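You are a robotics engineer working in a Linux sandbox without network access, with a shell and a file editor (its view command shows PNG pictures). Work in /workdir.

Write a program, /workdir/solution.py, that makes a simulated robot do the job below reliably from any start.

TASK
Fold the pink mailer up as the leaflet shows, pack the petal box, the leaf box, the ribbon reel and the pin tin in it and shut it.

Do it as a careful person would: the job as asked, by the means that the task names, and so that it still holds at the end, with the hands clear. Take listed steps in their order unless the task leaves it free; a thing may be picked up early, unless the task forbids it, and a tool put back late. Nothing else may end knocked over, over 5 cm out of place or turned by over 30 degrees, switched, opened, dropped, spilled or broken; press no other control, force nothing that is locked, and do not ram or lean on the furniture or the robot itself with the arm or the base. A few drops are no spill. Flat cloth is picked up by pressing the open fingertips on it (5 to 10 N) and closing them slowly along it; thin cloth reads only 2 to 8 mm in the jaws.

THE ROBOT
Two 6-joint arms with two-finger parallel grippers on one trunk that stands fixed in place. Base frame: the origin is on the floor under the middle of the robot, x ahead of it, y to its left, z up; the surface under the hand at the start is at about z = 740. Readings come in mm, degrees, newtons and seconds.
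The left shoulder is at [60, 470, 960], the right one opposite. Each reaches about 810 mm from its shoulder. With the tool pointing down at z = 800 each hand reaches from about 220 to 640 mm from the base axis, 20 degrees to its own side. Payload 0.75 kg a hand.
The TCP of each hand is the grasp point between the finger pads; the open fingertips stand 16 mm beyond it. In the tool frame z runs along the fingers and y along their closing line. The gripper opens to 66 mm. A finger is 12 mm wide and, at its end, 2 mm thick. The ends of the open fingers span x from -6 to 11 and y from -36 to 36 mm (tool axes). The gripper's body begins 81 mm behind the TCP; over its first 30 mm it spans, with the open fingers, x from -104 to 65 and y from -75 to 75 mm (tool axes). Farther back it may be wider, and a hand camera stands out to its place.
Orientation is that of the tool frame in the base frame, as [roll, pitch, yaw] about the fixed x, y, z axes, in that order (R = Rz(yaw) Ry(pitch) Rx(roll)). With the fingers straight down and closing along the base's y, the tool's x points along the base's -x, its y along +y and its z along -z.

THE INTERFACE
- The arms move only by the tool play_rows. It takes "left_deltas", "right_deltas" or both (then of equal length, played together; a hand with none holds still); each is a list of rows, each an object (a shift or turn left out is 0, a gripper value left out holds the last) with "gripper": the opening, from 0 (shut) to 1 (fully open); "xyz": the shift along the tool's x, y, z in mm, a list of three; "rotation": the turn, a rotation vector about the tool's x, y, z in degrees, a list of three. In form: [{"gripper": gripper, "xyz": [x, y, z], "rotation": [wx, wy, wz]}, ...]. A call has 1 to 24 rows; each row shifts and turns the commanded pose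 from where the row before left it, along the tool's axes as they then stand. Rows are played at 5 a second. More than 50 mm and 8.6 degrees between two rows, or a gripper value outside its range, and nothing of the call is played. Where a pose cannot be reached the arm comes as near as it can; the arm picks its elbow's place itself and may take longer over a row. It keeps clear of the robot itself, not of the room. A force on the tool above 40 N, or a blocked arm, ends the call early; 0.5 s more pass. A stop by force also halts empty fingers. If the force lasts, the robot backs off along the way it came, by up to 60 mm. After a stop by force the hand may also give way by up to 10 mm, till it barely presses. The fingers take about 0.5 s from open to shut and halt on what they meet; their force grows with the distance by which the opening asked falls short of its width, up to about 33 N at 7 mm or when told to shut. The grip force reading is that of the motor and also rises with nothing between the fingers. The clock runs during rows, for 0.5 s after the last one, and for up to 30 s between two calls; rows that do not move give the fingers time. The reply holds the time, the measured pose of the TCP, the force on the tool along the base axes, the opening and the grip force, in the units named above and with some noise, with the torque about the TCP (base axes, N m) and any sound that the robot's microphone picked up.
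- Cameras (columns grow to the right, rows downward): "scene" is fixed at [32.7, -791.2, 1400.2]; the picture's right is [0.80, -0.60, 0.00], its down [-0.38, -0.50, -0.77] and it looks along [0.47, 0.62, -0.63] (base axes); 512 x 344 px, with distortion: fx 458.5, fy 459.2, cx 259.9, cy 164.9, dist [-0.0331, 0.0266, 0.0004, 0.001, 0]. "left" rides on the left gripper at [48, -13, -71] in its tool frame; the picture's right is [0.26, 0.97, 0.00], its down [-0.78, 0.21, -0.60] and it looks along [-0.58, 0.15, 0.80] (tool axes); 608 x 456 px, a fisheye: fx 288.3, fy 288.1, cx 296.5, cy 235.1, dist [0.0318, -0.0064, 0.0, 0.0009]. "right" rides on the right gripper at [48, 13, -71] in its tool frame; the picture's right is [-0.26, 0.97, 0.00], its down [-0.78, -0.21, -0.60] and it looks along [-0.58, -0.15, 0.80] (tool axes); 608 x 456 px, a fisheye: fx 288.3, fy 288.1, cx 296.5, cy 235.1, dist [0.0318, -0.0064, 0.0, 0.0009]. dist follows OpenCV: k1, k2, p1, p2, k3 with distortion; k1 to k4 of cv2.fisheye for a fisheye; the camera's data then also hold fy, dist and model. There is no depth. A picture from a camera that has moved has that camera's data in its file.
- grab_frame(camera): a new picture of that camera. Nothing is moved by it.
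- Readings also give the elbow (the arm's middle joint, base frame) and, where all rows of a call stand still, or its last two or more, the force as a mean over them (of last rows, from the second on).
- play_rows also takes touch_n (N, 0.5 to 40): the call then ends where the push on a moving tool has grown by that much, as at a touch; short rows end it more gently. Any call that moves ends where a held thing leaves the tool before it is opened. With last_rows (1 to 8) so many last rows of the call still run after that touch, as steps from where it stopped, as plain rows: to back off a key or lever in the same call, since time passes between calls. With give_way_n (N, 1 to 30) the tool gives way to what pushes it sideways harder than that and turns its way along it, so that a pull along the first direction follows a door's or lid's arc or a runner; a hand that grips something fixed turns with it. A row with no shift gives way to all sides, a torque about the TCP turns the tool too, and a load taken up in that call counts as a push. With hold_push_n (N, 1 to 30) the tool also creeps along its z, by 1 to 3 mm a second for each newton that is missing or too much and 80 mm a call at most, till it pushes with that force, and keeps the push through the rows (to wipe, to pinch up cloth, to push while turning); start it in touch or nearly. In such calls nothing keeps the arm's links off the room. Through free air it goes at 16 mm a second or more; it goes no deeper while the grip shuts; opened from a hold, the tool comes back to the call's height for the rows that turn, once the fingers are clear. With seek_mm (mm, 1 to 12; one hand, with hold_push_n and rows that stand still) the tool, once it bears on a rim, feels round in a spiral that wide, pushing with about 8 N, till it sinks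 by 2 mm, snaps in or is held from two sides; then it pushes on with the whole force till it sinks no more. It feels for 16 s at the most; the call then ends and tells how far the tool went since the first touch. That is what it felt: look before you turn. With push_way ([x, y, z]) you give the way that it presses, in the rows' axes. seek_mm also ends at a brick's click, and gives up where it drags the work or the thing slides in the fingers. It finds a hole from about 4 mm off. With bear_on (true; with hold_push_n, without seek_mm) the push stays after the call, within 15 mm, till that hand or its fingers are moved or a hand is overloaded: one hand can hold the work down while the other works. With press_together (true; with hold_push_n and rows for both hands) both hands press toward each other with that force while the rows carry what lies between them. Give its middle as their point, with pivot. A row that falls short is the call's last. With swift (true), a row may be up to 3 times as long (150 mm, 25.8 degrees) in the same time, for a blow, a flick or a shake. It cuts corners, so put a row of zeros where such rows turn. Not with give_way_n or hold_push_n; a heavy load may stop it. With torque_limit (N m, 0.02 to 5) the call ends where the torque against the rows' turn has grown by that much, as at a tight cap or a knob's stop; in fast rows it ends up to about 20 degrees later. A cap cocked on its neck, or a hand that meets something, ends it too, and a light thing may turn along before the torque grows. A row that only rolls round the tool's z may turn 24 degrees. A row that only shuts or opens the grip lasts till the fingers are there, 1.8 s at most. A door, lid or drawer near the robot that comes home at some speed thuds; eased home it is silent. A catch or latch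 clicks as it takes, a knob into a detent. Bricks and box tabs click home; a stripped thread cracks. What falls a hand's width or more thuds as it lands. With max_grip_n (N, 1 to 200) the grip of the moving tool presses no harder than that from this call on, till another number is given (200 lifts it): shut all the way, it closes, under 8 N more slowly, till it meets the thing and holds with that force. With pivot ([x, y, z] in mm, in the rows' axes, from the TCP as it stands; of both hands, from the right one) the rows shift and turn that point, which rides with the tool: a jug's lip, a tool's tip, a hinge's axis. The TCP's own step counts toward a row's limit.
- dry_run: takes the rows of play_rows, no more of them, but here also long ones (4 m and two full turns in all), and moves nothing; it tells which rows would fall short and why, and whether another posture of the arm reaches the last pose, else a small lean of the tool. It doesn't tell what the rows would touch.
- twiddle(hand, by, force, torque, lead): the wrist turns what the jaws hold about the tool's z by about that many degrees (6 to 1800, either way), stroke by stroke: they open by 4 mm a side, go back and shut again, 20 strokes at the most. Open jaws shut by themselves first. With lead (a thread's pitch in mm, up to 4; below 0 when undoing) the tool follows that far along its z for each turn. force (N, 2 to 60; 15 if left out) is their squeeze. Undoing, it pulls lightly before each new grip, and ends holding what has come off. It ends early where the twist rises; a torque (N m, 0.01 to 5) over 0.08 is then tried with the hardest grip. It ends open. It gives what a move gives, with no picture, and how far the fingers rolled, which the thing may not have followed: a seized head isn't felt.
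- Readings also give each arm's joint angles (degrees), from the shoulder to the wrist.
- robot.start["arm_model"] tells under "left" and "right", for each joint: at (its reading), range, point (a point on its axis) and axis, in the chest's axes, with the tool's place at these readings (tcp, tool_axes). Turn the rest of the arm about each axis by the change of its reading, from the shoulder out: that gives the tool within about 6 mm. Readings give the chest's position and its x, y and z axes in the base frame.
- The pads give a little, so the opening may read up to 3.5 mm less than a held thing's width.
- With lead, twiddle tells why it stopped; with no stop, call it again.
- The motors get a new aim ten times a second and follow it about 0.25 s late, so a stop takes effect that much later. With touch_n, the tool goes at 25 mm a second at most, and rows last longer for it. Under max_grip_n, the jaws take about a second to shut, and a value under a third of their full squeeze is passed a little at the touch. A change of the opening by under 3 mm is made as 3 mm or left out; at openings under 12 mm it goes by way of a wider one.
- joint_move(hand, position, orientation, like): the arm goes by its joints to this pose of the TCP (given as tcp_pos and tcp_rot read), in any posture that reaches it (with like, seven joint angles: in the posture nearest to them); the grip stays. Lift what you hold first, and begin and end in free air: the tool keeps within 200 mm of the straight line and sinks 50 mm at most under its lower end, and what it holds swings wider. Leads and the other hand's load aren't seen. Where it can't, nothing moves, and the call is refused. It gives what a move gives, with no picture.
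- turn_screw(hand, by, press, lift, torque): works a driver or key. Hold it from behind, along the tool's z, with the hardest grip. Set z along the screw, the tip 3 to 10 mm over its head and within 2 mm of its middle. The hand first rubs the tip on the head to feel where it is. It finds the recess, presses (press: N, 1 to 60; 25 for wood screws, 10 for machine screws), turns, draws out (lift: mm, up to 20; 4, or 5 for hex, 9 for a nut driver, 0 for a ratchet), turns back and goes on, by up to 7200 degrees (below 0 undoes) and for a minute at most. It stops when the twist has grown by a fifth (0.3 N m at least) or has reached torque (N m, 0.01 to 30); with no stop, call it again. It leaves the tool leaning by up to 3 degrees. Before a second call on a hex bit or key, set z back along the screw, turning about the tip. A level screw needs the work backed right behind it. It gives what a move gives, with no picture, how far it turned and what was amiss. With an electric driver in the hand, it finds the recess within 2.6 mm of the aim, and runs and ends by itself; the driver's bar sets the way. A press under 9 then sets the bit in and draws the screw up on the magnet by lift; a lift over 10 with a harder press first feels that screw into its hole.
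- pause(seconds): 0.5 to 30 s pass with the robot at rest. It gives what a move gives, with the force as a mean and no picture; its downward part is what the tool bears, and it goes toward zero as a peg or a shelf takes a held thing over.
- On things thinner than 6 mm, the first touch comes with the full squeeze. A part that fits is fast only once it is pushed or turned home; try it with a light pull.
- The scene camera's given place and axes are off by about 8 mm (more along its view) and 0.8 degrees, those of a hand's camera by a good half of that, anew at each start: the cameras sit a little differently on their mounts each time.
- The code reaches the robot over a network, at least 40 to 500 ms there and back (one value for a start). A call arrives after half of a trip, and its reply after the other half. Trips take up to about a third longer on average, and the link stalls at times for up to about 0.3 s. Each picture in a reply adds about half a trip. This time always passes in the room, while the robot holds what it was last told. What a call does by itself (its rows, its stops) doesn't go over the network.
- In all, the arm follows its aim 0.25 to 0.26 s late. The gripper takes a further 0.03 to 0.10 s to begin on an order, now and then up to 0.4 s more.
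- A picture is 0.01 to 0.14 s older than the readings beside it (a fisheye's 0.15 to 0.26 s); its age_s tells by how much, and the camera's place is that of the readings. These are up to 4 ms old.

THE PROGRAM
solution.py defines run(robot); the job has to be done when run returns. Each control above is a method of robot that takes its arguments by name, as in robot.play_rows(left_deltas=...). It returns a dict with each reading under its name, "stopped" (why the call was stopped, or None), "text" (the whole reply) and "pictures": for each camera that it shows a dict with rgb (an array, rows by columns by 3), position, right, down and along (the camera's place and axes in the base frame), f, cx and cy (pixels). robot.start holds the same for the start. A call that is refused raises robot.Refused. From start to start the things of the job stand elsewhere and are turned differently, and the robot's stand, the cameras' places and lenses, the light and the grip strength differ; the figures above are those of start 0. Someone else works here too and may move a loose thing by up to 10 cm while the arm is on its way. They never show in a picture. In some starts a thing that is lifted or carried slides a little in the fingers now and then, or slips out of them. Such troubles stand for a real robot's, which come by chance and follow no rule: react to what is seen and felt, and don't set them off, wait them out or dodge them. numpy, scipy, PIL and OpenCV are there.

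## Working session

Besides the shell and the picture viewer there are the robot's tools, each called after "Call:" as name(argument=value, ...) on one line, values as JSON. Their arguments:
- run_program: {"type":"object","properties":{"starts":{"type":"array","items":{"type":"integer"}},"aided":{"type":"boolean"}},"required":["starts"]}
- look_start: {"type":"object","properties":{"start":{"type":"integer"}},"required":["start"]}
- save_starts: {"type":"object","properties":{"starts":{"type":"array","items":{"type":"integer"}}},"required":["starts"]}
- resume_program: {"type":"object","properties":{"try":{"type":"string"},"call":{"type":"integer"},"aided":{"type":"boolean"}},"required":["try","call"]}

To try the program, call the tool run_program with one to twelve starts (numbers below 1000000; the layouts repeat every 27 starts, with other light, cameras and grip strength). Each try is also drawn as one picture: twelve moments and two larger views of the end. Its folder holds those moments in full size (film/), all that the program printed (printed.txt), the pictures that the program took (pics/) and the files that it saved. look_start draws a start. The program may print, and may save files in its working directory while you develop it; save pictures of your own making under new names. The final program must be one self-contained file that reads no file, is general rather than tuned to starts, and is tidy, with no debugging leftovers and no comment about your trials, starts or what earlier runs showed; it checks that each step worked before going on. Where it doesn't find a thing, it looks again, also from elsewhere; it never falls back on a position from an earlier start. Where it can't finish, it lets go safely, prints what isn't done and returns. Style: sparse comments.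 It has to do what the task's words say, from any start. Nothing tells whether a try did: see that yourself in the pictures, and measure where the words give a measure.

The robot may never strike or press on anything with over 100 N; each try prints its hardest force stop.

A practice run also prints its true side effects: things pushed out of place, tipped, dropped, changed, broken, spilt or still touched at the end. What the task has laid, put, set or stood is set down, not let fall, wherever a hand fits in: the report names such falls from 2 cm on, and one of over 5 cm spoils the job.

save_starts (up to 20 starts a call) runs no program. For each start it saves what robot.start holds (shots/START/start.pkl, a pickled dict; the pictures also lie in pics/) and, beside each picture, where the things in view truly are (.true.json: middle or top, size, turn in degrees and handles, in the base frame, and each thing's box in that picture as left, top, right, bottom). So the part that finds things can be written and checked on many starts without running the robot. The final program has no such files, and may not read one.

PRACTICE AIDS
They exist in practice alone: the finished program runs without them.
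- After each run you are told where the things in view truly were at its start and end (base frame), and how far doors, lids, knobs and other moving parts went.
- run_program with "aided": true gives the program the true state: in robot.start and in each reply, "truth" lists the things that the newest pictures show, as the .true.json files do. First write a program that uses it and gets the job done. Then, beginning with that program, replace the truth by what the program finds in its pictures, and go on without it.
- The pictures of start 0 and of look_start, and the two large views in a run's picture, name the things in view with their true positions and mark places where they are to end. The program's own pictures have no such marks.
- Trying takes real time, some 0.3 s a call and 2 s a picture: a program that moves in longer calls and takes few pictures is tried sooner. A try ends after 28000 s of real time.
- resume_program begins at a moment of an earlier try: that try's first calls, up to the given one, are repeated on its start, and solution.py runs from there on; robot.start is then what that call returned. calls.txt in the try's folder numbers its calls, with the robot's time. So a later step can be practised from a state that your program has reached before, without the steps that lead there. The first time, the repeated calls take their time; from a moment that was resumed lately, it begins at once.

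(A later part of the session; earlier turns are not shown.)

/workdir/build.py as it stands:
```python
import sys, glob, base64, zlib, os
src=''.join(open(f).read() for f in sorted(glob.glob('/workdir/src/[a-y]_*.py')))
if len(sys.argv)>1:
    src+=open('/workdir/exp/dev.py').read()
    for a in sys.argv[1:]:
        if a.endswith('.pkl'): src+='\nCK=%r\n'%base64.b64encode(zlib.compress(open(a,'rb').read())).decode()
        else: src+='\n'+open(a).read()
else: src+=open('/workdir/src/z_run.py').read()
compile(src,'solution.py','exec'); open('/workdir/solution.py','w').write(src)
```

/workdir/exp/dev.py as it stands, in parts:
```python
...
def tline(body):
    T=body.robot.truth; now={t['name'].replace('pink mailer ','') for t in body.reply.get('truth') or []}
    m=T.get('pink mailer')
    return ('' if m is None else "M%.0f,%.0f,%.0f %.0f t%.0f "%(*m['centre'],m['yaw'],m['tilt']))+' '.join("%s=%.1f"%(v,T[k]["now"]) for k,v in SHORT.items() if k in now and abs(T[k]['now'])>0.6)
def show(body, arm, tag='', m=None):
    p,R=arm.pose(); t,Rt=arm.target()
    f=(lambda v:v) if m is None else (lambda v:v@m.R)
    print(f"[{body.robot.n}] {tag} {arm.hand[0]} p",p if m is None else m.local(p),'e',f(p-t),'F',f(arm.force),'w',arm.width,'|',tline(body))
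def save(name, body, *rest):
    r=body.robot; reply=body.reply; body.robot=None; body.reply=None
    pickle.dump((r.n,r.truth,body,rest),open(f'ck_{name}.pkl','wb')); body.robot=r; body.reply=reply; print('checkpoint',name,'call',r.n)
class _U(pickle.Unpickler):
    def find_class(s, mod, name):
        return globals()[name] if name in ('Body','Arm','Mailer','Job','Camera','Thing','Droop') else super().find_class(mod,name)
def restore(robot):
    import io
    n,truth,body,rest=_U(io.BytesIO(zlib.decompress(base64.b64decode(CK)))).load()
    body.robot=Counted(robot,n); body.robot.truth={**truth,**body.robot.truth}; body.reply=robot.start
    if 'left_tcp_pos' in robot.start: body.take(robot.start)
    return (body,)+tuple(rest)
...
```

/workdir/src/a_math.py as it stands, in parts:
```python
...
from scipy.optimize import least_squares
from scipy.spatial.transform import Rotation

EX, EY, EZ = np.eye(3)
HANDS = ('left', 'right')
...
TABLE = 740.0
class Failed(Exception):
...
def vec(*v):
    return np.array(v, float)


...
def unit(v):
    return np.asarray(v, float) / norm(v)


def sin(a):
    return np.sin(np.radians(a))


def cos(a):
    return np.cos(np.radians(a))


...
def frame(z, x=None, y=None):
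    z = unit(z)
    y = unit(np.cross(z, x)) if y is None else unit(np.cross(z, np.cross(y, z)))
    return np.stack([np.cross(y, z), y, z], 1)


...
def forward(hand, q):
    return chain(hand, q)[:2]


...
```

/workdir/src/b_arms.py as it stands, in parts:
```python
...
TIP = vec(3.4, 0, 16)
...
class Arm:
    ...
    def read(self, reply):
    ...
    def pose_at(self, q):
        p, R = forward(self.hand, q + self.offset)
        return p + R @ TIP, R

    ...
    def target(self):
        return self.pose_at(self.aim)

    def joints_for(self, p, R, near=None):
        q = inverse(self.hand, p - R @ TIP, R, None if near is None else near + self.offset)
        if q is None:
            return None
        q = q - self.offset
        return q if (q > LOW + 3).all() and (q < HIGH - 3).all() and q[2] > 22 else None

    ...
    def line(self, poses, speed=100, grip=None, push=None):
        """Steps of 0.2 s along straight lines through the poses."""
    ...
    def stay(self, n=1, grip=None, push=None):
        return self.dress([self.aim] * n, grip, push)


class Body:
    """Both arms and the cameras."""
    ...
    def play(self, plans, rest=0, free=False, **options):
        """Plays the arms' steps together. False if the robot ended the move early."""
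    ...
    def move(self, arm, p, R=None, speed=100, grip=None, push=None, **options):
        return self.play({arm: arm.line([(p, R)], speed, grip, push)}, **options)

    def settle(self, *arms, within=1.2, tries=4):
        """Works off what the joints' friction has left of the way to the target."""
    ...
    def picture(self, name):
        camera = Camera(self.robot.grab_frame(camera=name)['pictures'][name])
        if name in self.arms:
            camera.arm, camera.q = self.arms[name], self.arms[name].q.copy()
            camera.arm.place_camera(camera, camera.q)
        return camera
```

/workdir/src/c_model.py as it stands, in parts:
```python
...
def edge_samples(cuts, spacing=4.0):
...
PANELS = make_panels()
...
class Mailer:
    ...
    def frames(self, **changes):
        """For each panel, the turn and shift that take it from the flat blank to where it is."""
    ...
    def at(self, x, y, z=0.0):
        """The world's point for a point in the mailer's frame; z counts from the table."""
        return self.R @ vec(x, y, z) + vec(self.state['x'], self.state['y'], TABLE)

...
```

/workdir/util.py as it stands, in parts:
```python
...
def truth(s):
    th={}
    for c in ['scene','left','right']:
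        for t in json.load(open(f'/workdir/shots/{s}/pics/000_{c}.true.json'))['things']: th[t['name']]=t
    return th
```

View /workdir/v/a.png

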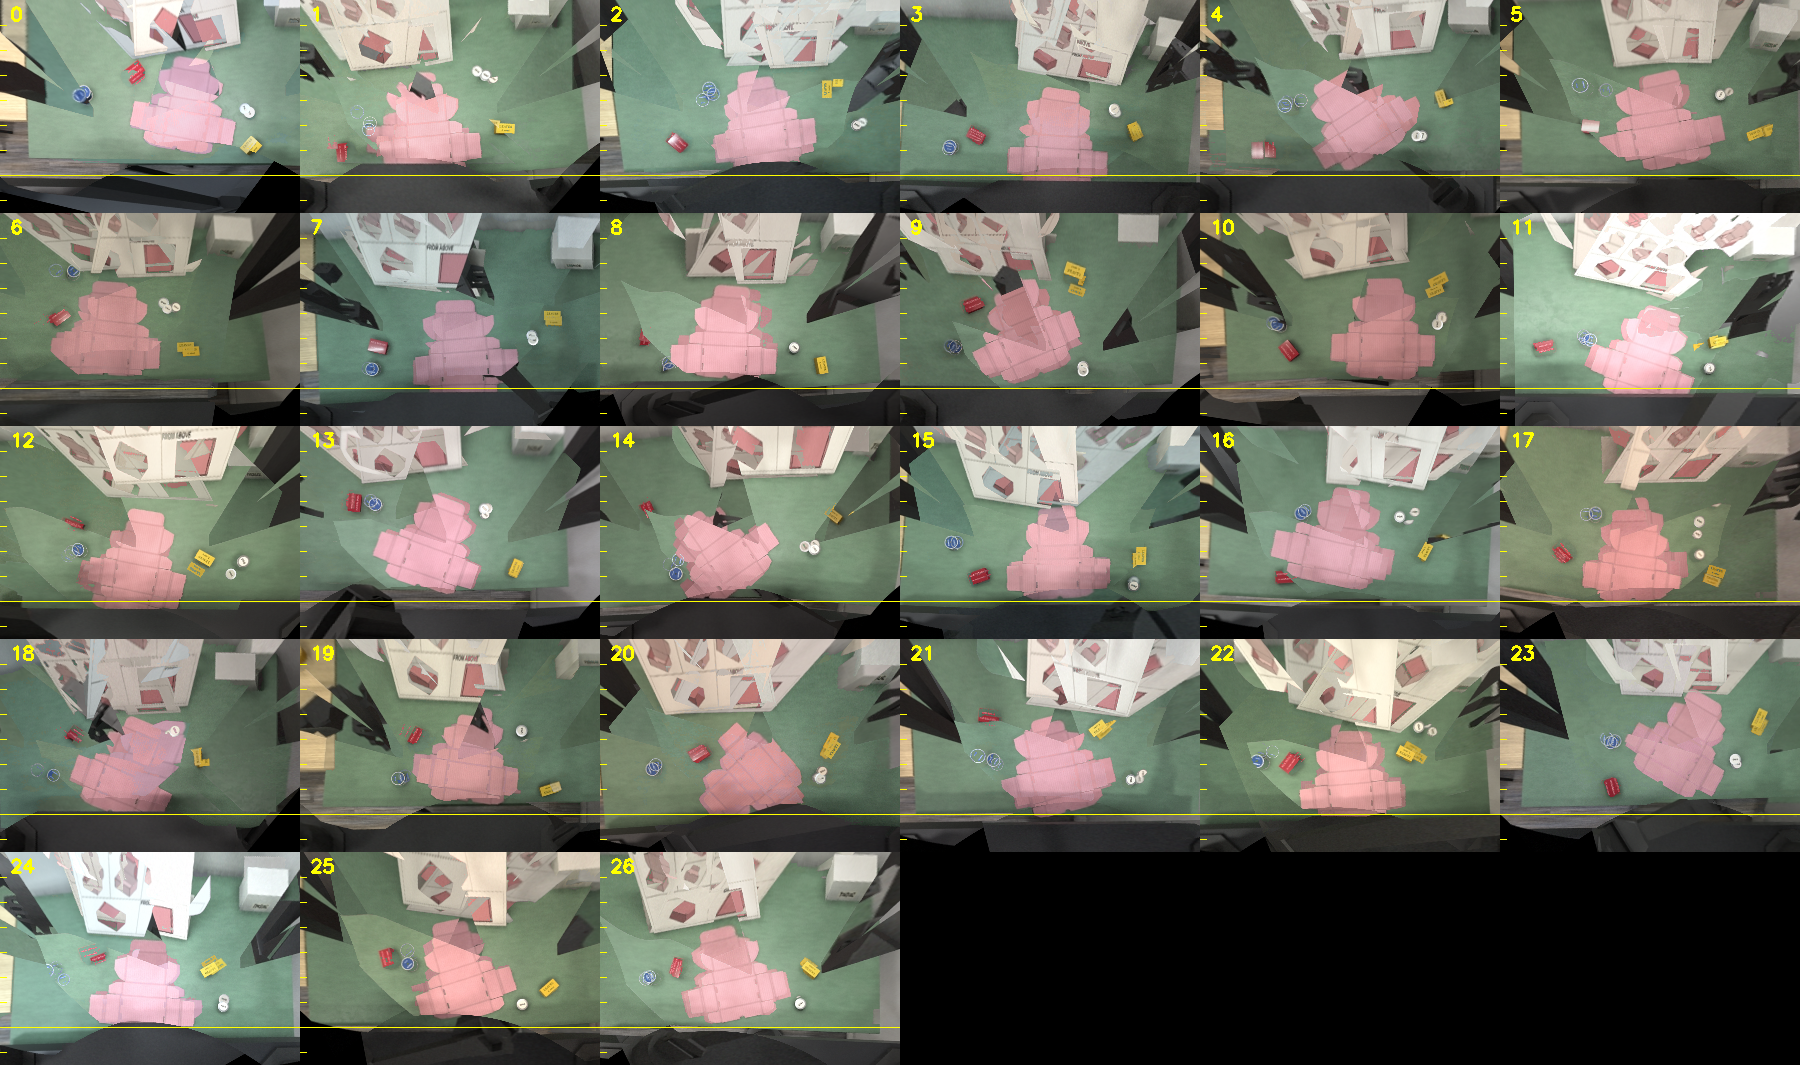

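```bash
cd /workdir; cat > src/e_space.py <<'E'


# ---------------------------------------------------------------- room for the hands

PLATE_X, PLATE_Z = 185.0, 875.0


def box_corners(xs, ys, zs):
    return np.array([(x, y, z) for x in xs for y in ys for z in zs], float) - TIP


def solid(corners):
    return corners, np.unique(ConvexHull(corners).equations.round(4), axis=0)


FINGER = np.array([(-1.5, 0, 16), (8.3, 0, 16), (-1.5, 2.3, 16), (8.3, 2.3, 16), (-31, 8, -65), (-31, 30, -65),
                   (28, 6, -45), (28, 26, -45), (-31, 8, -81), (28, 8, -81), (-31, 32, -81), (28, 32, -81)]) - TIP
FINGERS = solid(FINGER), solid(FINGER * (1, -1, 1))
CASING = [solid(box_corners(*spans)) for spans in (
    ((-40, 32), (-75, 75), (-81, -125)), ((-122, -40), (-24, 24), (-87, -153)),
    ((32, 67), (-28, 28), (-78, -112)), ((-42, 42), (-45, 45), (-125, -235)))]


def casing_points():
    steps = np.linspace(0, 1, 6)
    weights = np.array([[a * b * c for a in (1 - u, u) for b in (1 - v, v) for c in (1 - w, w)]
                        for u in steps for v in steps for w in steps if {u, v, w} & {0, 1}])
    return np.concatenate([weights @ corners for corners, _ in CASING])


CASING_POINTS = casing_points()


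def hand_points(pose, width):
    finger = np.concatenate([FINGER, (FINGER[:4] + FINGER[8:]) / 2, (3 * FINGER[:4] + FINGER[8:]) / 4]) + EY * width / 2
    return np.concatenate([CASING_POINTS, finger, finger * (1, -1, 1)]) @ pose[1].T + pose[0]


def gaps(pose, width, points):
    """About how far the points are from the fingers and from the rest of the hand."""
    local = (points - pose[0]) @ pose[1]
    local = local[np.abs(local - (0, 0, -120)).max(1) < 170]

    def gap(planes, points):
        return (points @ planes[:, :3].T + planes[:, 3]).max(1).min(initial=50)

    return (min(gap(planes, local - EY * s * width / 2) for (_, planes), s in zip(FINGERS, (1, -1))),
            min(gap(planes, local) for _, planes in CASING))


def panel_points(outline, spacing=8.0):
    outline = np.array(outline, np.float32)
    low, high = outline.min(0), outline.max(0)
    grid = [(x, y) for x in np.arange(low[0] + 3, high[0], spacing) for y in np.arange(low[1] + 3, high[1], spacing)]
    inside = [(x, y, 0) for x, y in grid if cv2.pointPolygonTest(outline, (float(x), float(y)), False) > 0]
    return np.concatenate([inside, edge_samples([list(outline) + [outline[0]]], spacing / 2)[0]])


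SURFACES = {name: panel_points(panel[3]) for name, panel in PANELS.items()}


def mailer_points(mailer, without=(), **changes):
    return np.concatenate([SURFACES[name] @ R.T + p for name, (R, p) in mailer.frames(**changes).items() if name not in without])


def plate_gap(arm, q, width):
    points = hand_points((forward(arm.hand, q)[0], forward(arm.hand, q)[1]), width) + forward(arm.hand, q)[1] @ TIP
    return np.maximum(points[:, 0] - PLATE_X, points[:, 2] - PLATE_Z).min()


def leaning(toward, angle, camera):
    """The tool pointing down, its wrist leaning toward one direction and its camera on the side of another."""
    return frame(-unit(toward) * sin(angle) - EZ * cos(angle), x=camera)
E
sed -i 's/^from scipy.spatial.transform/from scipy.spatial import ConvexHull\nfrom scipy.spatial.transform/' src/a_math.py
cat > src/g_moves.py <<'E'


# ---------------------------------------------------------------- moving about

class Mover:
    """Takes the hands from place to place, clear of the mailer, the things, the leaflet and each other."""

    def __init__(self, robot):
        self.body = Body(robot)
        self.arms = self.left, self.right = self.body.left, self.body.right
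        self.mailer = None
        self.things = {}
        self.table_edge, self.leaflet = 250.0, 540.0

    def other(self, arm):
        return self.right if arm is self.left else self.left

    def obstacles(self, arm):
        other = self.other(arm)
        return (mailer_points(self.mailer) if self.mailer else np.zeros((0, 3))), hand_points(other.pose(), other.width)

    def room(self, arm, q, width, obstacles):
        """The least room that the hand has in this posture, beyond the margins that it needs."""
        pose = arm.pose_at(q)
        points = hand_points(pose, width)
        height = points[:, 2] - TABLE
        return min(min(gaps(pose, width, obstacles[0])) - 6, min(gaps(pose, width, obstacles[1])) - 20,
                   height.min() - 30, plate_gap(arm, q, width) - 5, (self.leaflet + 0.55 * height - points[:, 0]).min() - 15)

    def home(self, arm):
        return arm.joints_for(vec(310, 370 * arm.side, 950), frame(-EZ, x=-EX))

    def route(self, arm, goal, width):
        """Postures to swing through on the way to the goal."""
        obstacles, start = self.obstacles(arm), arm.aim
        width = max(width, arm.width)

        def room(a, b):
            n = 2 + int(np.abs(b - a).max() / 4)
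            return min(self.room(arm, a + (b - a) * t, width, obstacles) for t in np.linspace(0, 1, n))

        def exits(q):
            p, R = arm.pose_at(q)
            found = [arm.joints_for(p + shift, R, q) for shift in (
                EZ * 50, -R[:, 2] * 70 + EZ * 20, vec(0, 90 * arm.side, 70), vec(-20, 170 * arm.side, 90), EZ * 150)]
            return [f for f in found if f is not None]

        need = min(0, self.room(arm, start, width, obstacles), self.room(arm, goal, width, obstacles)) - 1
        if room(start, goal) >= need:
            return [goal]
        outs = [[]] + [[q] for q in exits(start) if room(start, q) >= need]
        ins = [[]] + [[q] for q in exits(goal) if room(q, goal) >= need]
        for via in ([], [self.home(arm)]):
            for a, b in sorted(((a, b) for a in range(len(outs)) for b in range(len(ins))), key=sum):
                middle = ([start] + outs[a])[-1:] + via + (ins[b] + [goal])[:1]
                if all(room(u, v) >= need for u, v in zip(middle, middle[1:])):
                    return outs[a] + via + ins[b] + [goal]
        raise Failed(f'the {arm.hand} hand finds no clear way')

    def swing(self, arm, goal, grip=None):
        grip = arm.grip if grip is None else grip
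        for q in self.route(arm, goal, grip):
            if not self.body.play({arm: arm.swing(q, 200, grip)}, free=True):
                raise Failed(f'the {arm.hand} hand was stopped on its way')

    def travel(self, arm, p, R, grip=None):
        q = arm.joints_for(p, R)
        if q is None:
            raise Failed(f'the {arm.hand} arm cannot reach {np.round(p)}')
        self.swing(arm, q, grip)

    def park(self, arm):
        self.swing(arm, self.home(arm))

    def withdraw(self, arm, shift, grip=None):
        self.body.play({arm: arm.stay(2, push=np.zeros(3), grip=grip)})
        self.body.move(arm, arm.target()[0] + shift, speed=80)

    def press(self, arm, p, R, force, above=45):
        """Sets the shut fingertips on a point and leans on it."""
        self.travel(arm, p + EZ * above, R, 0)
        self.body.move(arm, p + EZ * 8, speed=80, free=True)
        self.body.settle(arm, within=2)
        self.body.play({arm: arm.line([(p - EZ, R)], 25, push=-EZ * min(force, 3))})
        self.body.play({arm: arm.stay(3, push=-EZ * force)})
E
cat > exp/job0.py <<'E'
SIZES={'petal box':(70,48,18),'leaf box':(66,36,17),'ribbon reel':(50,50,18),'pin tin':(43,43,17)}
LONG={'front':'front wall','back':'back wall','lid':'lid','flap':'tuck flap'}
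for _s in HANDS:
    for _k,_v in {'front ear':'front ear','back ear':'back ear','outer':'outer wall','top':'wall top','inner':'inner wall','wing':'lid wing'}.items(): LONG[_s+' '+_k]=_s+' '+_v
class Job(Mover):
    def sync(s,bias=(2,0,-0.3)):
        T=s.body.robot.truth; t=T['pink mailer']
        s.mailer.state.update(x=t['centre'][0]+bias[0],y=t['centre'][1]+bias[1],yaw=t['yaw']+bias[2])
        for k,v in LONG.items():
            if v in T: s.mailer.state[k]=T[v]['now']
    def carry(s,arm,name,to,yaw):
        b=s.body; t=b.robot.truth[name]; p=vec(t['centre'][0]+2,t['centre'][1],TABLE+5); w=SIZES[name][1]
        a=t['yaw'] if 'box' in name else 180
        best=min((a,a+180),key=lambda a:abs(arm.joints_for(p,frame(-EZ,x=[cos(a),sin(a),0]))[5]))
        R=frame(-EZ,x=[cos(best),sin(best),0]); s.travel(arm,p+EZ*50,R,66); b.move(arm,p+EZ*20,free=True); b.settle(arm); b.move(arm,p,speed=40)
        b.play({arm:arm.stay(3,grip=0)},max_grip_n=8); show(b,arm,'grasp'); print(b.reply[arm.hand+'_grasp_force'])
        b.move(arm,p+EZ*50); s.travel(arm,vec(*to,TABLE+55),R); b.move(arm,vec(*to,TABLE+12)); b.move(arm,vec(*to,TABLE+3),speed=20)
        b.play({arm:arm.stay(3,grip=66)},max_grip_n=200); b.move(arm,vec(*to,TABLE+60))
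    def drag(s,pl,pr,goal,f=5):
        b,m=s.body,s.mailer; a0=vec(*[m.state[k] for k in ('x','y','yaw')]); pts={s.left:pl,s.right:pr}
        Rs={a:leaning(EY*a.side,25,-EX) for a in s.arms}
        for a in s.arms: s.press(a,m.at(*pts[a],3),Rs[a],f); show(b,a,'press',m)
        n=12; plans={a:[] for a in s.arms}
        for a in s.arms: plans[a]=a.line([(Mailer(*(a0+(vec(*goal)-a0)*(i+1)/n)).at(*pts[a],2),Rs[a]) for i in range(n)],1000)
        b.play({a:[x for x in plans[a][:n] for _ in (0,1)]+plans[a][n:] for a in s.arms})
        for a in s.arms: show(b,a,'dragged')
        b.play({a:a.stay(2,push=[0,0,0]) for a in s.arms}); b.play({a:a.line([(a.target()[0]+EZ*50,None)]) for a in s.arms})
def adopt(body,m):
    j=Job.__new__(Job); j.body=body; j.arms=j.left,j.right=body.left,body.right; j.mailer=m; j.things={}; j.table_edge=195; j.leaflet=650
    return j
E
cat > exp/e8.py <<'E'
def run(robot):
    body,m=restore(robot); L,R=body.left,body.right; j=adopt(body,m); body.picture('scene')
    j.carry(R,'pin tin',(480,-400),0); j.carry(R,'leaf box',(330,-400),0)
    j.drag((-110,-30),(65,135),(345,30,-143))
    for a in j.arms: j.park(a)
    body.picture('scene'); body.play({L:L.stay(1)}); j.sync(); print(tline(body)); save('p1',body,m)
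E
python3 - <<'E'
s=open('/workdir/exp/dev.py').read()
s=s.replace("'Droop')","'Droop','Mover')")
open('/workdir/exp/dev.py','w').write(s)
E
python3 build.py exp/lib.py exp/job0.py exp/e8.py runs/008_start17/ck_cal.pkl
```

```text
(no output)
```

Call:
resume_program(try="runs/008_start17", call=36, aided=true)

```text
start 17: the program ran to its end; ended at 150 s after 46 calls; force stops 0; side effects: none; picture: runs/017_start17/film.png
truly, at the start (base frame, mm): pink mailer middle [313.0, 48.0, 741.0], turned -88.0 degrees; petal box middle [377.0, 341.0, 749.0], turned -130.0 degrees; pink mailer inside top [317.0, 48.0, 743.0], turned -88.0 degrees; leaf box middle [284.0, -254.0, 748.0], turned -111.0 degrees; ribbon reel middle [543.0, 245.0, 749.0], turned -92.0 degrees; pin tin middle [466.0, -199.0, 748.0], turned -123.0 degrees; pink mailer left inner wall middle [307.0, 222.0, 741.0], turned to 0.0 degrees (shut 90.0, open 0.0); pink mailer left wall top middle [308.0, 193.0, 741.0], turned to 0.0 degrees (shut 90.0, open 0.0); pink mailer left outer wall middle [309.0, 163.0, 741.0], turned to -0.0 degrees (shut 90.0, open 0.0); pink mailer left back ear middle [389.0, 160.0, 741.0], turned to 0.0 degrees (shut 90.0, open 0.0); pink mailer right wall top middle [318.0, -96.0, 741.0], turned to 0.0 degrees (shut 90.0, open 0.0); pink mailer right inner wall middle [319.0, -126.0, 741.0], turned to 0.0 degrees (shut 90.0, open 0.0); pink mailer right front ear middle [237.0, -63.0, 741.0], turned to -0.0 degrees (shut 90.0, open 0.0); pink mailer right outer wall middle [317.0, -67.0, 741.0], turned to -0.0 degrees (shut 90.0, open 0.0); pink mailer left front ear middle [230.0, 154.0, 741.0], turned to -0.0 degrees (shut 90.0, open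 0.0); pink mailer left lid wing middle [471.0, 150.0, 741.0], turned to 0.0 degrees (shut 90.0, open 0.0)
truly, at the end (base frame, mm): pink mailer middle [354.0, 22.0, 742.0], turned -130.0 degrees; petal box middle [377.0, 341.0, 749.0], turned -130.0 degrees; pink mailer inside top [357.0, 19.0, 743.0], turned -130.0 degrees; leaf box middle [330.0, -400.0, 748.0], turned -111.0 degrees; ribbon reel middle [543.0, 245.0, 749.0], turned -92.0 degrees; pink mailer left front ear middle [364.0, 156.0, 742.0], turned to 0.0 degrees (shut 90.0, open 0.0); pink mailer right lid wing middle [415.0, -156.0, 742.0], turned to -0.0 degrees (shut 90.0, open 0.0); pink mailer right back ear middle [345.0, -112.0, 742.0], turned to 0.0 degrees (shut 90.0, open 0.0); pink mailer left inner wall middle [467.0, 155.0, 742.0], turned to -0.0 degrees (shut 90.0, open 0.0); pink mailer right inner wall middle [242.0, -111.0, 742.0], turned to -0.0 degrees (shut 90.0, open 0.0); pink mailer left wall top middle [448.0, 132.0, 742.0], turned to 0.1 degrees (shut 90.0, open 0.0); pink mailer right wall top middle [260.0, -89.0, 742.0], turned to -0.0 degrees (shut 90.0, open 0.0); pink mailer left outer wall middle [429.0, 110.0, 742.0], turned to 0.0 degrees (shut 90.0, open 0.0); pink mailer front wall middle [293.0, 74.0, 742.0], turned to 0.0 degrees (shut 90.0, open 0.0); pink mailer right outer wall middle [280.0, -66.0, 742.0], turned to 0.0 degrees (shut 90.0, open 0.0); pink mailer tuck flap middle [534.0, -131.0, 742.0], turned to 0.0 degrees (shut 90.0, open 0.0)
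truly, parts that move: pink mailer left inner wall turns from 90 (shut) to 0 (open) degrees: 0 at the start, 0 to 0 on the way, -0 at the end; pink mailer left wall top turns from 90 (shut) to 0 (open) degrees: 0 at the start, 0 to 0.1 on the way, 0.1 at the end; pink mailer left outer wall turns from 90 (shut) to 0 (open) degrees: -0 at the start, -0 to -0 on the way, 0 at the end; pink mailer left back ear turns from 90 (shut) to 0 (open) degrees: 0 at the start, 0 to 0.1 on the way, 0.1 at the end; pink mailer right wall top turns from 90 (shut) to 0 (open) degrees: 0 at the start, 0 to 0 on the way, -0 at the end; pink mailer right inner wall turns from 90 (shut) to 0 (open) degrees: 0 at the start, 0 to 0 on the way, -0 at the end; pink mailer right front ear turns from 90 (shut) to 0 (open) degrees: -0 at the start, -0 to -0 on the way, 0 at the end; pink mailer right outer wall turns from 90 (shut) to 0 (open) degrees: -0 at the start, -0 to -0 on the way, 0 at the end
[45] grasp r p [ 465.2 -200.6  742.3] e [-2.8 -1.6 -2.7] F [-4.4 -2.8  3.6] w 42.3 | M313,48,741 -88 t0 
7.5
[59] grasp r p [ 284.7 -253.6  743.1] e [-1.3  0.4 -1.9] F [ 0.2 -0.2  4.8] w 35.1 | M313,48,741 -88 t0 
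6.9
[70] press l p [-107.7  -29.6    4.2] e [2.3 0.4 2.2] F [-4.7 -2.7 15.6] w 0.0 | M314,46,742 -88 t0 
[74] press r p [ 63.  136.    3.9] e [-2.   1.   1.9] F [ 2.2 -2.9  7.8] w 0.0 | M315,46,742 -88 t0 
[76] dragged l p [410.5 120.7 743.7] e [-4.3  0.5  1.7] F [-10.5   6.3  14.7] w 0.0 | M352,22,741 -130 t0 
[76] dragged r p [ 380.4 -121.5  744.2] e [ 6.1 -4.5  2.2] F [4.8 1.7 2.2] w 0.0 | M352,22,741 -130 t0 
M354,22,742 -130 t0 
checkpoint p1 call 82
```

```bash
cd /workdir; ls; wc -l src/* exp/*; cat build.py; cat src/a_math.py src/b_arms.py
```

```text
an1.py
an2.py
avg.npy
build.py
camfits.pkl
exp
fgroups.pkl
fit0.py
fit1.py
fit2.py
fit3.py
fit4.py
mont.py
pics
runs
shots
solution.py
src
start0
t1.py
util.py
v
  173 src/a_math.py
  225 src/b_arms.py
  144 src/c_model.py
  126 src/d_calib.py
   73 src/e_space.py
   85 src/g_moves.py
   41 exp/base.py
   23 exp/cal.py
   21 exp/cam.py
   45 exp/dev.py
   24 exp/e1.py
   27 exp/e2.py
   24 exp/e3.py
   10 exp/e4.py
   19 exp/e5.py
   12 exp/e6.py
   23 exp/e7.py
    6 exp/e8.py
   30 exp/job0.py
   31 exp/kin.py
   40 exp/lib.py
 1202 total
import sys, glob, base64, zlib, os
src=''.join(open(f).read() for f in sorted(glob.glob('/workdir/src/[a-y]_*.py')))
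if len(sys.argv)>1:
    src+=open('/workdir/exp/dev.py').read()
    for a in sys.argv[1:]:
        if a.endswith('.pkl'): src+='\nCK=%r\n'%base64.b64encode(zlib.compress(open(a,'rb').read())).decode()
        else: src+='\n'+open(a).read()
else: src+=open('/workdir/src/z_run.py').read()
compile(src,'solution.py','exec'); open('/workdir/solution.py','w').write(src)
"""Folds the pink mailer, packs the four things in it and shuts it. Lengths in mm, angles in degrees."""
import cv2
import numpy as np
from scipy.ndimage import gaussian_filter1d, map_coordinates
from scipy.optimize import least_squares
from scipy.spatial import ConvexHull
from scipy.spatial.transform import Rotation

EX, EY, EZ = np.eye(3)
HANDS = ('left', 'right')
SIDE = {'left': 1.0, 'right': -1.0}
TABLE = 740.0


class Failed(Exception):
    pass


def vec(*v):
    return np.array(v, float)


def norm(v):
    return float(np.linalg.norm(v))


def unit(v):
    return np.asarray(v, float) / norm(v)


def sin(a):
    return np.sin(np.radians(a))


def cos(a):
    return np.cos(np.radians(a))


def wrap(a, period=360):
    return (a + period / 2) % period - period / 2


def heading(v):
    return float(np.degrees(np.arctan2(v[1], v[0])))


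def rot_x(a):
    c, s = cos(a), sin(a)
    return np.array([[1, 0, 0], [0, c, -s], [0, s, c]])


def rot_y(a):
    c, s = cos(a), sin(a)
    return np.array([[c, 0, s], [0, 1, 0], [-s, 0, c]])


def rot_z(a):
    c, s = cos(a), sin(a)
    return np.array([[c, -s, 0], [s, c, 0], [0, 0, 1]])


def rot(v):
    return cv2.Rodrigues(np.radians(np.asarray(v, float)))[0]


def rotvec(R):
    return Rotation.from_matrix(R).as_rotvec(degrees=True)


def frame(z, x=None, y=None):
    z = unit(z)
    y = unit(np.cross(z, x)) if y is None else unit(np.cross(z, np.cross(y, z)))
    return np.stack([np.cross(y, z), y, z], 1)


def blend(a, b, t):
    return a[0] + (b[0] - a[0]) * t, a[1] @ rot(rotvec(a[1].T @ b[1]) * t)


# ---------------------------------------------------------------- kinematics

UPPER = vec(59.55, 0, 300)
FOREARM, WRIST_TO_TCP = 300.0, 199.7
LOW = vec(-175, -104, 2, -175, -105, -175)
HIGH = vec(175, 70, 178, 175, 126, 175)
TOOL = rot_y(90)


def shoulder(hand):
    return vec(60, 470 * SIDE[hand], 960)


def chain(hand, q):
    m, base = -SIDE[hand], shoulder(hand)
    waist = rot_z(m * q[0])
    elbow = base + waist @ rot_y(q[1]) @ UPPER
    fore = waist @ rot_y(q[1] + q[2] - 90)
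    wrist = elbow + fore[:, 0] * FOREARM
    rolled = fore @ rot_x(m * q[3])
    bent = rolled @ rot_y(q[4])
    R = bent @ rot_x(m * q[5]) @ TOOL
    axes = np.array([m * EZ, waist[:, 1], waist[:, 1], m * fore[:, 0], rolled[:, 1], m * bent[:, 0]])
    return wrist + R[:, 2] * WRIST_TO_TCP, R, axes, np.array([base, base, elbow, wrist, wrist, wrist])


def forward(hand, q):
    return chain(hand, q)[:2]


def jacobian(hand, q, point=None):
    p, _, axes, points = chain(hand, q)
    return np.vstack([np.cross(axes, (p if point is None else point) - points).T, axes.T])


def inverse(hand, p, R, near=None):
    m, w = -SIDE[hand], p - R[:, 2] * WRIST_TO_TCP - shoulder(hand)
    upper, lean = norm(UPPER), heading(UPPER[[2, 0]])
    c = (w @ w - upper ** 2 - FOREARM ** 2) / (2 * upper * FOREARM)
    if abs(c) > 1:
        return None
    bend = np.degrees(np.arccos(c))
    lift = heading([w[2], norm(w[:2])]) - heading([upper + FOREARM * c, FOREARM * sin(bend)]) - lean
    M = (rot_z(heading(w)) @ rot_y(lift + bend + lean - 90)).T @ R @ TOOL.T
    q = vec(m * heading(w), lift, bend + lean, m * heading([-M[2, 0], M[1, 0]]),
            np.degrees(np.arccos(np.clip(M[0, 0], -1, 1))), m * heading([M[0, 2], M[0, 1]]))
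    if near is None:
        return q
    both = [q, q * [1, 1, 1, 1, -1, 1] + [0, 0, 0, 180, 0, 180]]
    for s in both:
        s[[3, 5]] = near[[3, 5]] + wrap(s[[3, 5]] - near[[3, 5]])
    return min(both, key=lambda s: np.abs(s - near)[3:].sum())


# ---------------------------------------------------------------- cameras

class Camera:
    def __init__(self, picture):
        self.rgb = np.ascontiguousarray(picture['rgb'][..., :3])
        self.p = np.array(picture['position'], float)
        u, _, v = np.linalg.svd(np.stack([picture['right'], picture['down'], picture['along']], 1))
        self.R = u @ v
        self.f = vec(picture['f'], picture.get('fy', picture['f']))
        self.c = vec(picture['cx'], picture['cy'])
        self.k = np.array(picture.get('dist', [0] * 5), float)
        self.fisheye = picture.get('model') == 'fisheye'
        self.size = vec(self.rgb.shape[1], self.rgb.shape[0])

    def project(self, points):
        X, k = (points - self.p) @ self.R, self.k
        r = np.hypot(X[..., 0], X[..., 1]) + 1e-9
        if self.fisheye:
            t = np.arctan2(r, X[..., 2])
            u = np.minimum(t * t, 2.5)
            return X[..., :2] * (t * (1 + u * (k[0] + u * (k[1] + u * (k[2] + u * k[3])))) / r)[..., None] * self.f + self.c
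        z = np.maximum(X[..., 2], r * 0.7)
        x, y = X[..., 0] / z, X[..., 1] / z
        u = x * x + y * y
        g = 1 + u * (k[0] + u * (k[1] + u * k[4]))
        return np.stack([x * g + 2 * k[2] * x * y + k[3] * (u + 2 * x * x),
                         y * g + k[2] * (u + 2 * y * y) + 2 * k[3] * x * y], -1) * self.f + self.c

    def ray(self, pixels):
        d, k = (np.asarray(pixels, float) - self.c) / self.f, self.k
        t = r = np.linalg.norm(d, axis=-1) + 1e-9
        for _ in range(8):
            u = t * t
            t = r / (1 + u * (k[0] + u * (k[1] + u * (k[2] + u * k[3] if self.fisheye else k[4]))))
        a = t if self.fisheye else np.arctan(t)
        return np.concatenate([d * (np.sin(a) / r)[..., None], np.cos(a)[..., None]], -1) @ self.R.T

    def on_plane(self, pixels, z):
        d = self.ray(pixels)
        return self.p + d * ((z - self.p[2]) / np.minimum(d[..., 2], -1e-3))[..., None]


# ---------------------------------------------------------------- arms

TIP = vec(3.4, 0, 16)
OPEN = 66.0
STIFFNESS = vec(60, 265, 227, 10, 37, 10.4)


def read_pose(reply, hand):
    return vec(*reply[hand + '_tcp_pos']), Rotation.from_euler('xyz', reply[hand + '_tcp_rot'], degrees=True).as_matrix()


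class Droop:
    """Learns how far each joint rests from its command: a constant, gravity, friction and a local remainder."""

    def __init__(self):
        self.x = np.array([[0] * 6, [0, 0.6, 0.4, 0, 0, 0], [0.3, 0.47, 0.33, 0.2, 0.05, 0.2], [0] * 6], float).T
        self.P = np.array([np.diag(vec(0.15, a, 0.15, 0.12) ** 2) for a in (0.01, 0.2, 0.25, 1, 0.6, 1)])

    @staticmethod
    def terms(hand, q, lag):
        p, R = forward(hand, q)
        lever = -jacobian(hand, q, p + R @ vec(-20, 0, -110))[2] / 300
        return np.stack([np.ones(6), lever, -lag, np.ones(6)], 1)

    def forget(self, turn):
        keep = np.exp(-np.abs(turn).max() / 10)
        self.x[:, 3] *= keep
        self.P[:, 3] *= keep
        self.P[:, :, 3] *= keep
        self.P[:, 3, 3] += (1 - keep ** 2) * 0.12 ** 2

    def learn(self, terms, miss, valid):
        for j in np.flatnonzero(valid & (np.abs(miss) < 1.5)):
            self.P[j, 3, 3] += 0.05 ** 2
            gain = self.P[j] @ terms[j] / (terms[j] @ self.P[j] @ terms[j] + 0.05 ** 2)
            self.x[j] += gain * miss[j]
            self.P[j] -= np.outer(gain, terms[j] @ self.P[j])


class Arm:
    """One arm. Its poses are those of the point between the fingertips, corrected by the calibration."""

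    def __init__(self, hand, start):
        self.hand, self.side = hand, SIDE[hand]
        self.offset = np.zeros(6)
        self.read(start)
        camera = Camera(start['pictures'][hand])
        p, R = self.reading
        self.mount = R.T @ (camera.p - p), R.T @ camera.R
        self.droop = Droop()
        self.grip = self.width
        self.anchor(self.reading)

    def read(self, reply):
        self.reading = read_pose(reply, self.hand)
        rough = np.delete(np.array(reply[self.hand + '_joint angles'], float), 2)
        p, R = forward(self.hand, rough)
        J = jacobian(self.hand, rough) * np.r_[[np.pi / 180] * 3, 1, 1, 1][:, None]
        weight = vec(10, 10, 10, 25, 25, 25)
        miss = np.r_[self.reading[0] - p, rotvec(self.reading[1] @ R.T)]
        A = J * weight[:, None]
        self.q = rough + np.linalg.solve(A.T @ A + np.eye(6) * 25 ** 2, A.T @ (miss * weight))
        self.width = reply[self.hand + '_grip_width']
        self.force = vec(*reply[self.hand + '_ft_force'])

    def anchor(self, pose):
        self.command = pose
        self.aim = self.q.copy()
        self.lag = np.zeros(6)
        self.push = np.zeros(3)

    def sag(self, q):
        return (Droop.terms(self.hand, q, self.lag) * self.droop.x).sum(1)

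    def learn(self, before):
        miss = self.q - self.aim
        dragged = ((self.q - before) * self.lag > 0.06) | (miss * self.lag < 0)
        self.droop.learn(Droop.terms(self.hand, self.aim, self.lag), miss, dragged & (np.abs(self.lag) > 0.95))

    def pose_at(self, q):
        p, R = forward(self.hand, q + self.offset)
        return p + R @ TIP, R

    def pose(self):
        return self.pose_at(self.q)

    def target(self):
        return self.pose_at(self.aim)

    def joints_for(self, p, R, near=None):
        q = inverse(self.hand, p - R @ TIP, R, None if near is None else near + self.offset)
        if q is None:
            return None
        q = q - self.offset
        return q if (q > LOW + 3).all() and (q < HIGH - 3).all() and q[2] > 22 else None

    def place_camera(self, camera, q):
        p, R = forward(self.hand, q + self.offset)
        camera.p, camera.R = p + R @ self.mount[0], R @ self.mount[1]

    def command_for(self, q, push):
        """The pose to ask for to get to joints q: ahead of them by the joints' friction and by the push wanted."""
        self.lag = np.clip(self.lag + (q - self.aim) / 0.12, -1, 1)
        self.droop.forget(q - self.aim)
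        self.aim, self.push = q, push
        torque = jacobian(self.hand, q, self.pose_at(q)[0])[:3].T @ push / 1000
        return forward(self.hand, q - self.sag(q) + np.degrees(torque / STIFFNESS))

    def row(self, pose, grip):
        (p0, R0), (p, R) = self.command, pose
        row = {'xyz': (R0.T @ (p - p0)).tolist(), 'rotation': rotvec(R0.T @ R).tolist()}
        if abs(grip - self.grip) > 0.01:
            row['gripper'] = float(np.clip(grip / OPEN, 0, 1))
        self.command, self.grip = pose, grip
        return row

    def line(self, poses, speed=100, grip=None, push=None):
        """Steps of 0.2 s along straight lines through the poses."""
        steps, q, a = [], self.aim, self.target()
        for b in poses:
            b = np.asarray(b[0], float), a[1] if b[1] is None else b[1]
            n = max(norm(b[0] - a[0]) / (0.2 * speed), norm(rotvec(a[1].T @ b[1])) / min(6.5, 1.5 + 0.05 * speed))
            n, t = max(1, int(np.ceil(n - 0.01))), 0.0
            while t < 1 - 1e-6:
                dt = min(1 / n, 1 - t)
                while True:
                    new = self.joints_for(*blend(a, b, t + dt), q)
                    if new is None:
                        raise Failed(f'the {self.hand} arm cannot reach {np.round(b[0])}')
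                    if np.abs(new - q).max() < 11 or dt < 0.02 / n:
                        break
                    dt /= 2
                q, t = new, t + dt
                steps.append(q)
            a = b
        last = ([self.aim] + steps)[-2]
        if np.abs(q - last).max() > 0.5:
            steps[-1:] = [last + (q - last) * t for t in (0.6, 0.88, 1)]
        return self.dress(steps, grip, push)

    def swing(self, goal, speed=150, grip=None):
        """Steps along a straight line in the joints."""
        path = [self.pose_at(self.aim + (goal - self.aim) * t) for t in np.linspace(0, 1, 13)]
        n = max(max(norm(b[0] - a[0]) / (0.2 * speed), norm(rotvec(a[1].T @ b[1])) / 6.5) for a, b in zip(path, path[1:]))
        n = max(1, int(np.ceil(max(n * 12, np.abs(goal - self.aim).max() / 10))))
        share = np.r_[np.arange(1, n), n - 0.4, n - 0.12, n] / n
        return self.dress([self.aim + (goal - self.aim) * t for t in share], grip, None)

    def dress(self, steps, grip, push):
        push = self.push if push is None else np.asarray(push, float)
        return [(q, self.grip if grip is None else grip, self.push + (push - self.push) * (i + 1) / len(steps))
                for i, q in enumerate(steps)]

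    def stay(self, n=1, grip=None, push=None):
        return self.dress([self.aim] * n, grip, push)


class Body:
    """Both arms and the cameras."""

    def __init__(self, robot):
        self.robot = robot
        self.arms = {hand: Arm(hand, robot.start) for hand in HANDS}
        self.left, self.right = self.arms['left'], self.arms['right']
        self.reply = robot.start

    def take(self, reply):
        self.reply = reply
        for arm in self.arms.values():
            arm.read(reply)

    def jump(self, arm, q):
        p, R = forward(arm.hand, q)
        angles = Rotation.from_matrix(R).as_euler('xyz', degrees=True)
        self.take(self.robot.joint_move(hand=arm.hand, position=p.tolist(), orientation=angles.tolist(),
                                        like=np.insert(q, 2, 0).tolist()))
        arm.anchor((p, R))

    def play(self, plans, rest=0, free=False, **options):
        """Plays the arms' steps together. False if the robot ended the move early."""
        rows, before = {arm: [] for arm in plans}, {arm: arm.q for arm in plans}
        for i in range(max(len(steps) for steps in plans.values()) + rest):
            steps = {arm: steps[min(i, len(steps) - 1)] for arm, steps in plans.items()}
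            legs = {arm: (arm.command, arm.command_for(q, push)) for arm, (q, _, push) in steps.items()}
            parts = 1 + int(max(max(norm(b[0] - a[0]) / 49, norm(rotvec(a[1].T @ b[1])) / 8.4) for a, b in legs.values()))
            for arm, (a, b) in legs.items():
                rows[arm] += [arm.row(blend(a, b, (k + 1) / parts), steps[arm][1]) for k in range(parts)]
        for first in range(0, max(map(len, rows.values())), 24):
            self.take(self.robot.play_rows(**{arm.hand + '_deltas': r[first:first + 24] for arm, r in rows.items()}, **options))
            if self.reply['stopped'] or any('out of reach' in key for key in self.reply):
                print('STOP', self.reply['stopped'], [(k, v) for k, v in self.reply.items() if 'out of reach' in k])
                for arm in plans:
                    arm.anchor(arm.reading)
                return False
        for arm in plans if free else ():
            arm.learn(before[arm])
        return True

    def move(self, arm, p, R=None, speed=100, grip=None, push=None, **options):
        return self.play({arm: arm.line([(p, R)], speed, grip, push)}, **options)

    def settle(self, *arms, within=1.2, tries=4):
        """Works off what the joints' friction has left of the way to the target."""
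        for _ in range(tries):
            plans = {}
            for arm in arms:
                if norm(arm.pose()[0] - arm.target()[0]) < within:
                    continue
                miss = arm.aim - arm.q
                lever = np.linalg.norm(jacobian(arm.hand, arm.q)[:3], axis=0) * np.pi / 180
                off = np.abs(miss) * np.maximum(lever, 1) > 0.4 * within
                arm.lag = np.where(off, np.sign(miss), arm.lag)
                plans[arm] = arm.stay(1)
            if not plans:
                break
            self.play(plans, free=True)

    def picture(self, name):
        camera = Camera(self.robot.grab_frame(camera=name)['pictures'][name])
        if name in self.arms:
            camera.arm, camera.q = self.arms[name], self.arms[name].q.copy()
            camera.arm.place_camera(camera, camera.q)
        return camera
```

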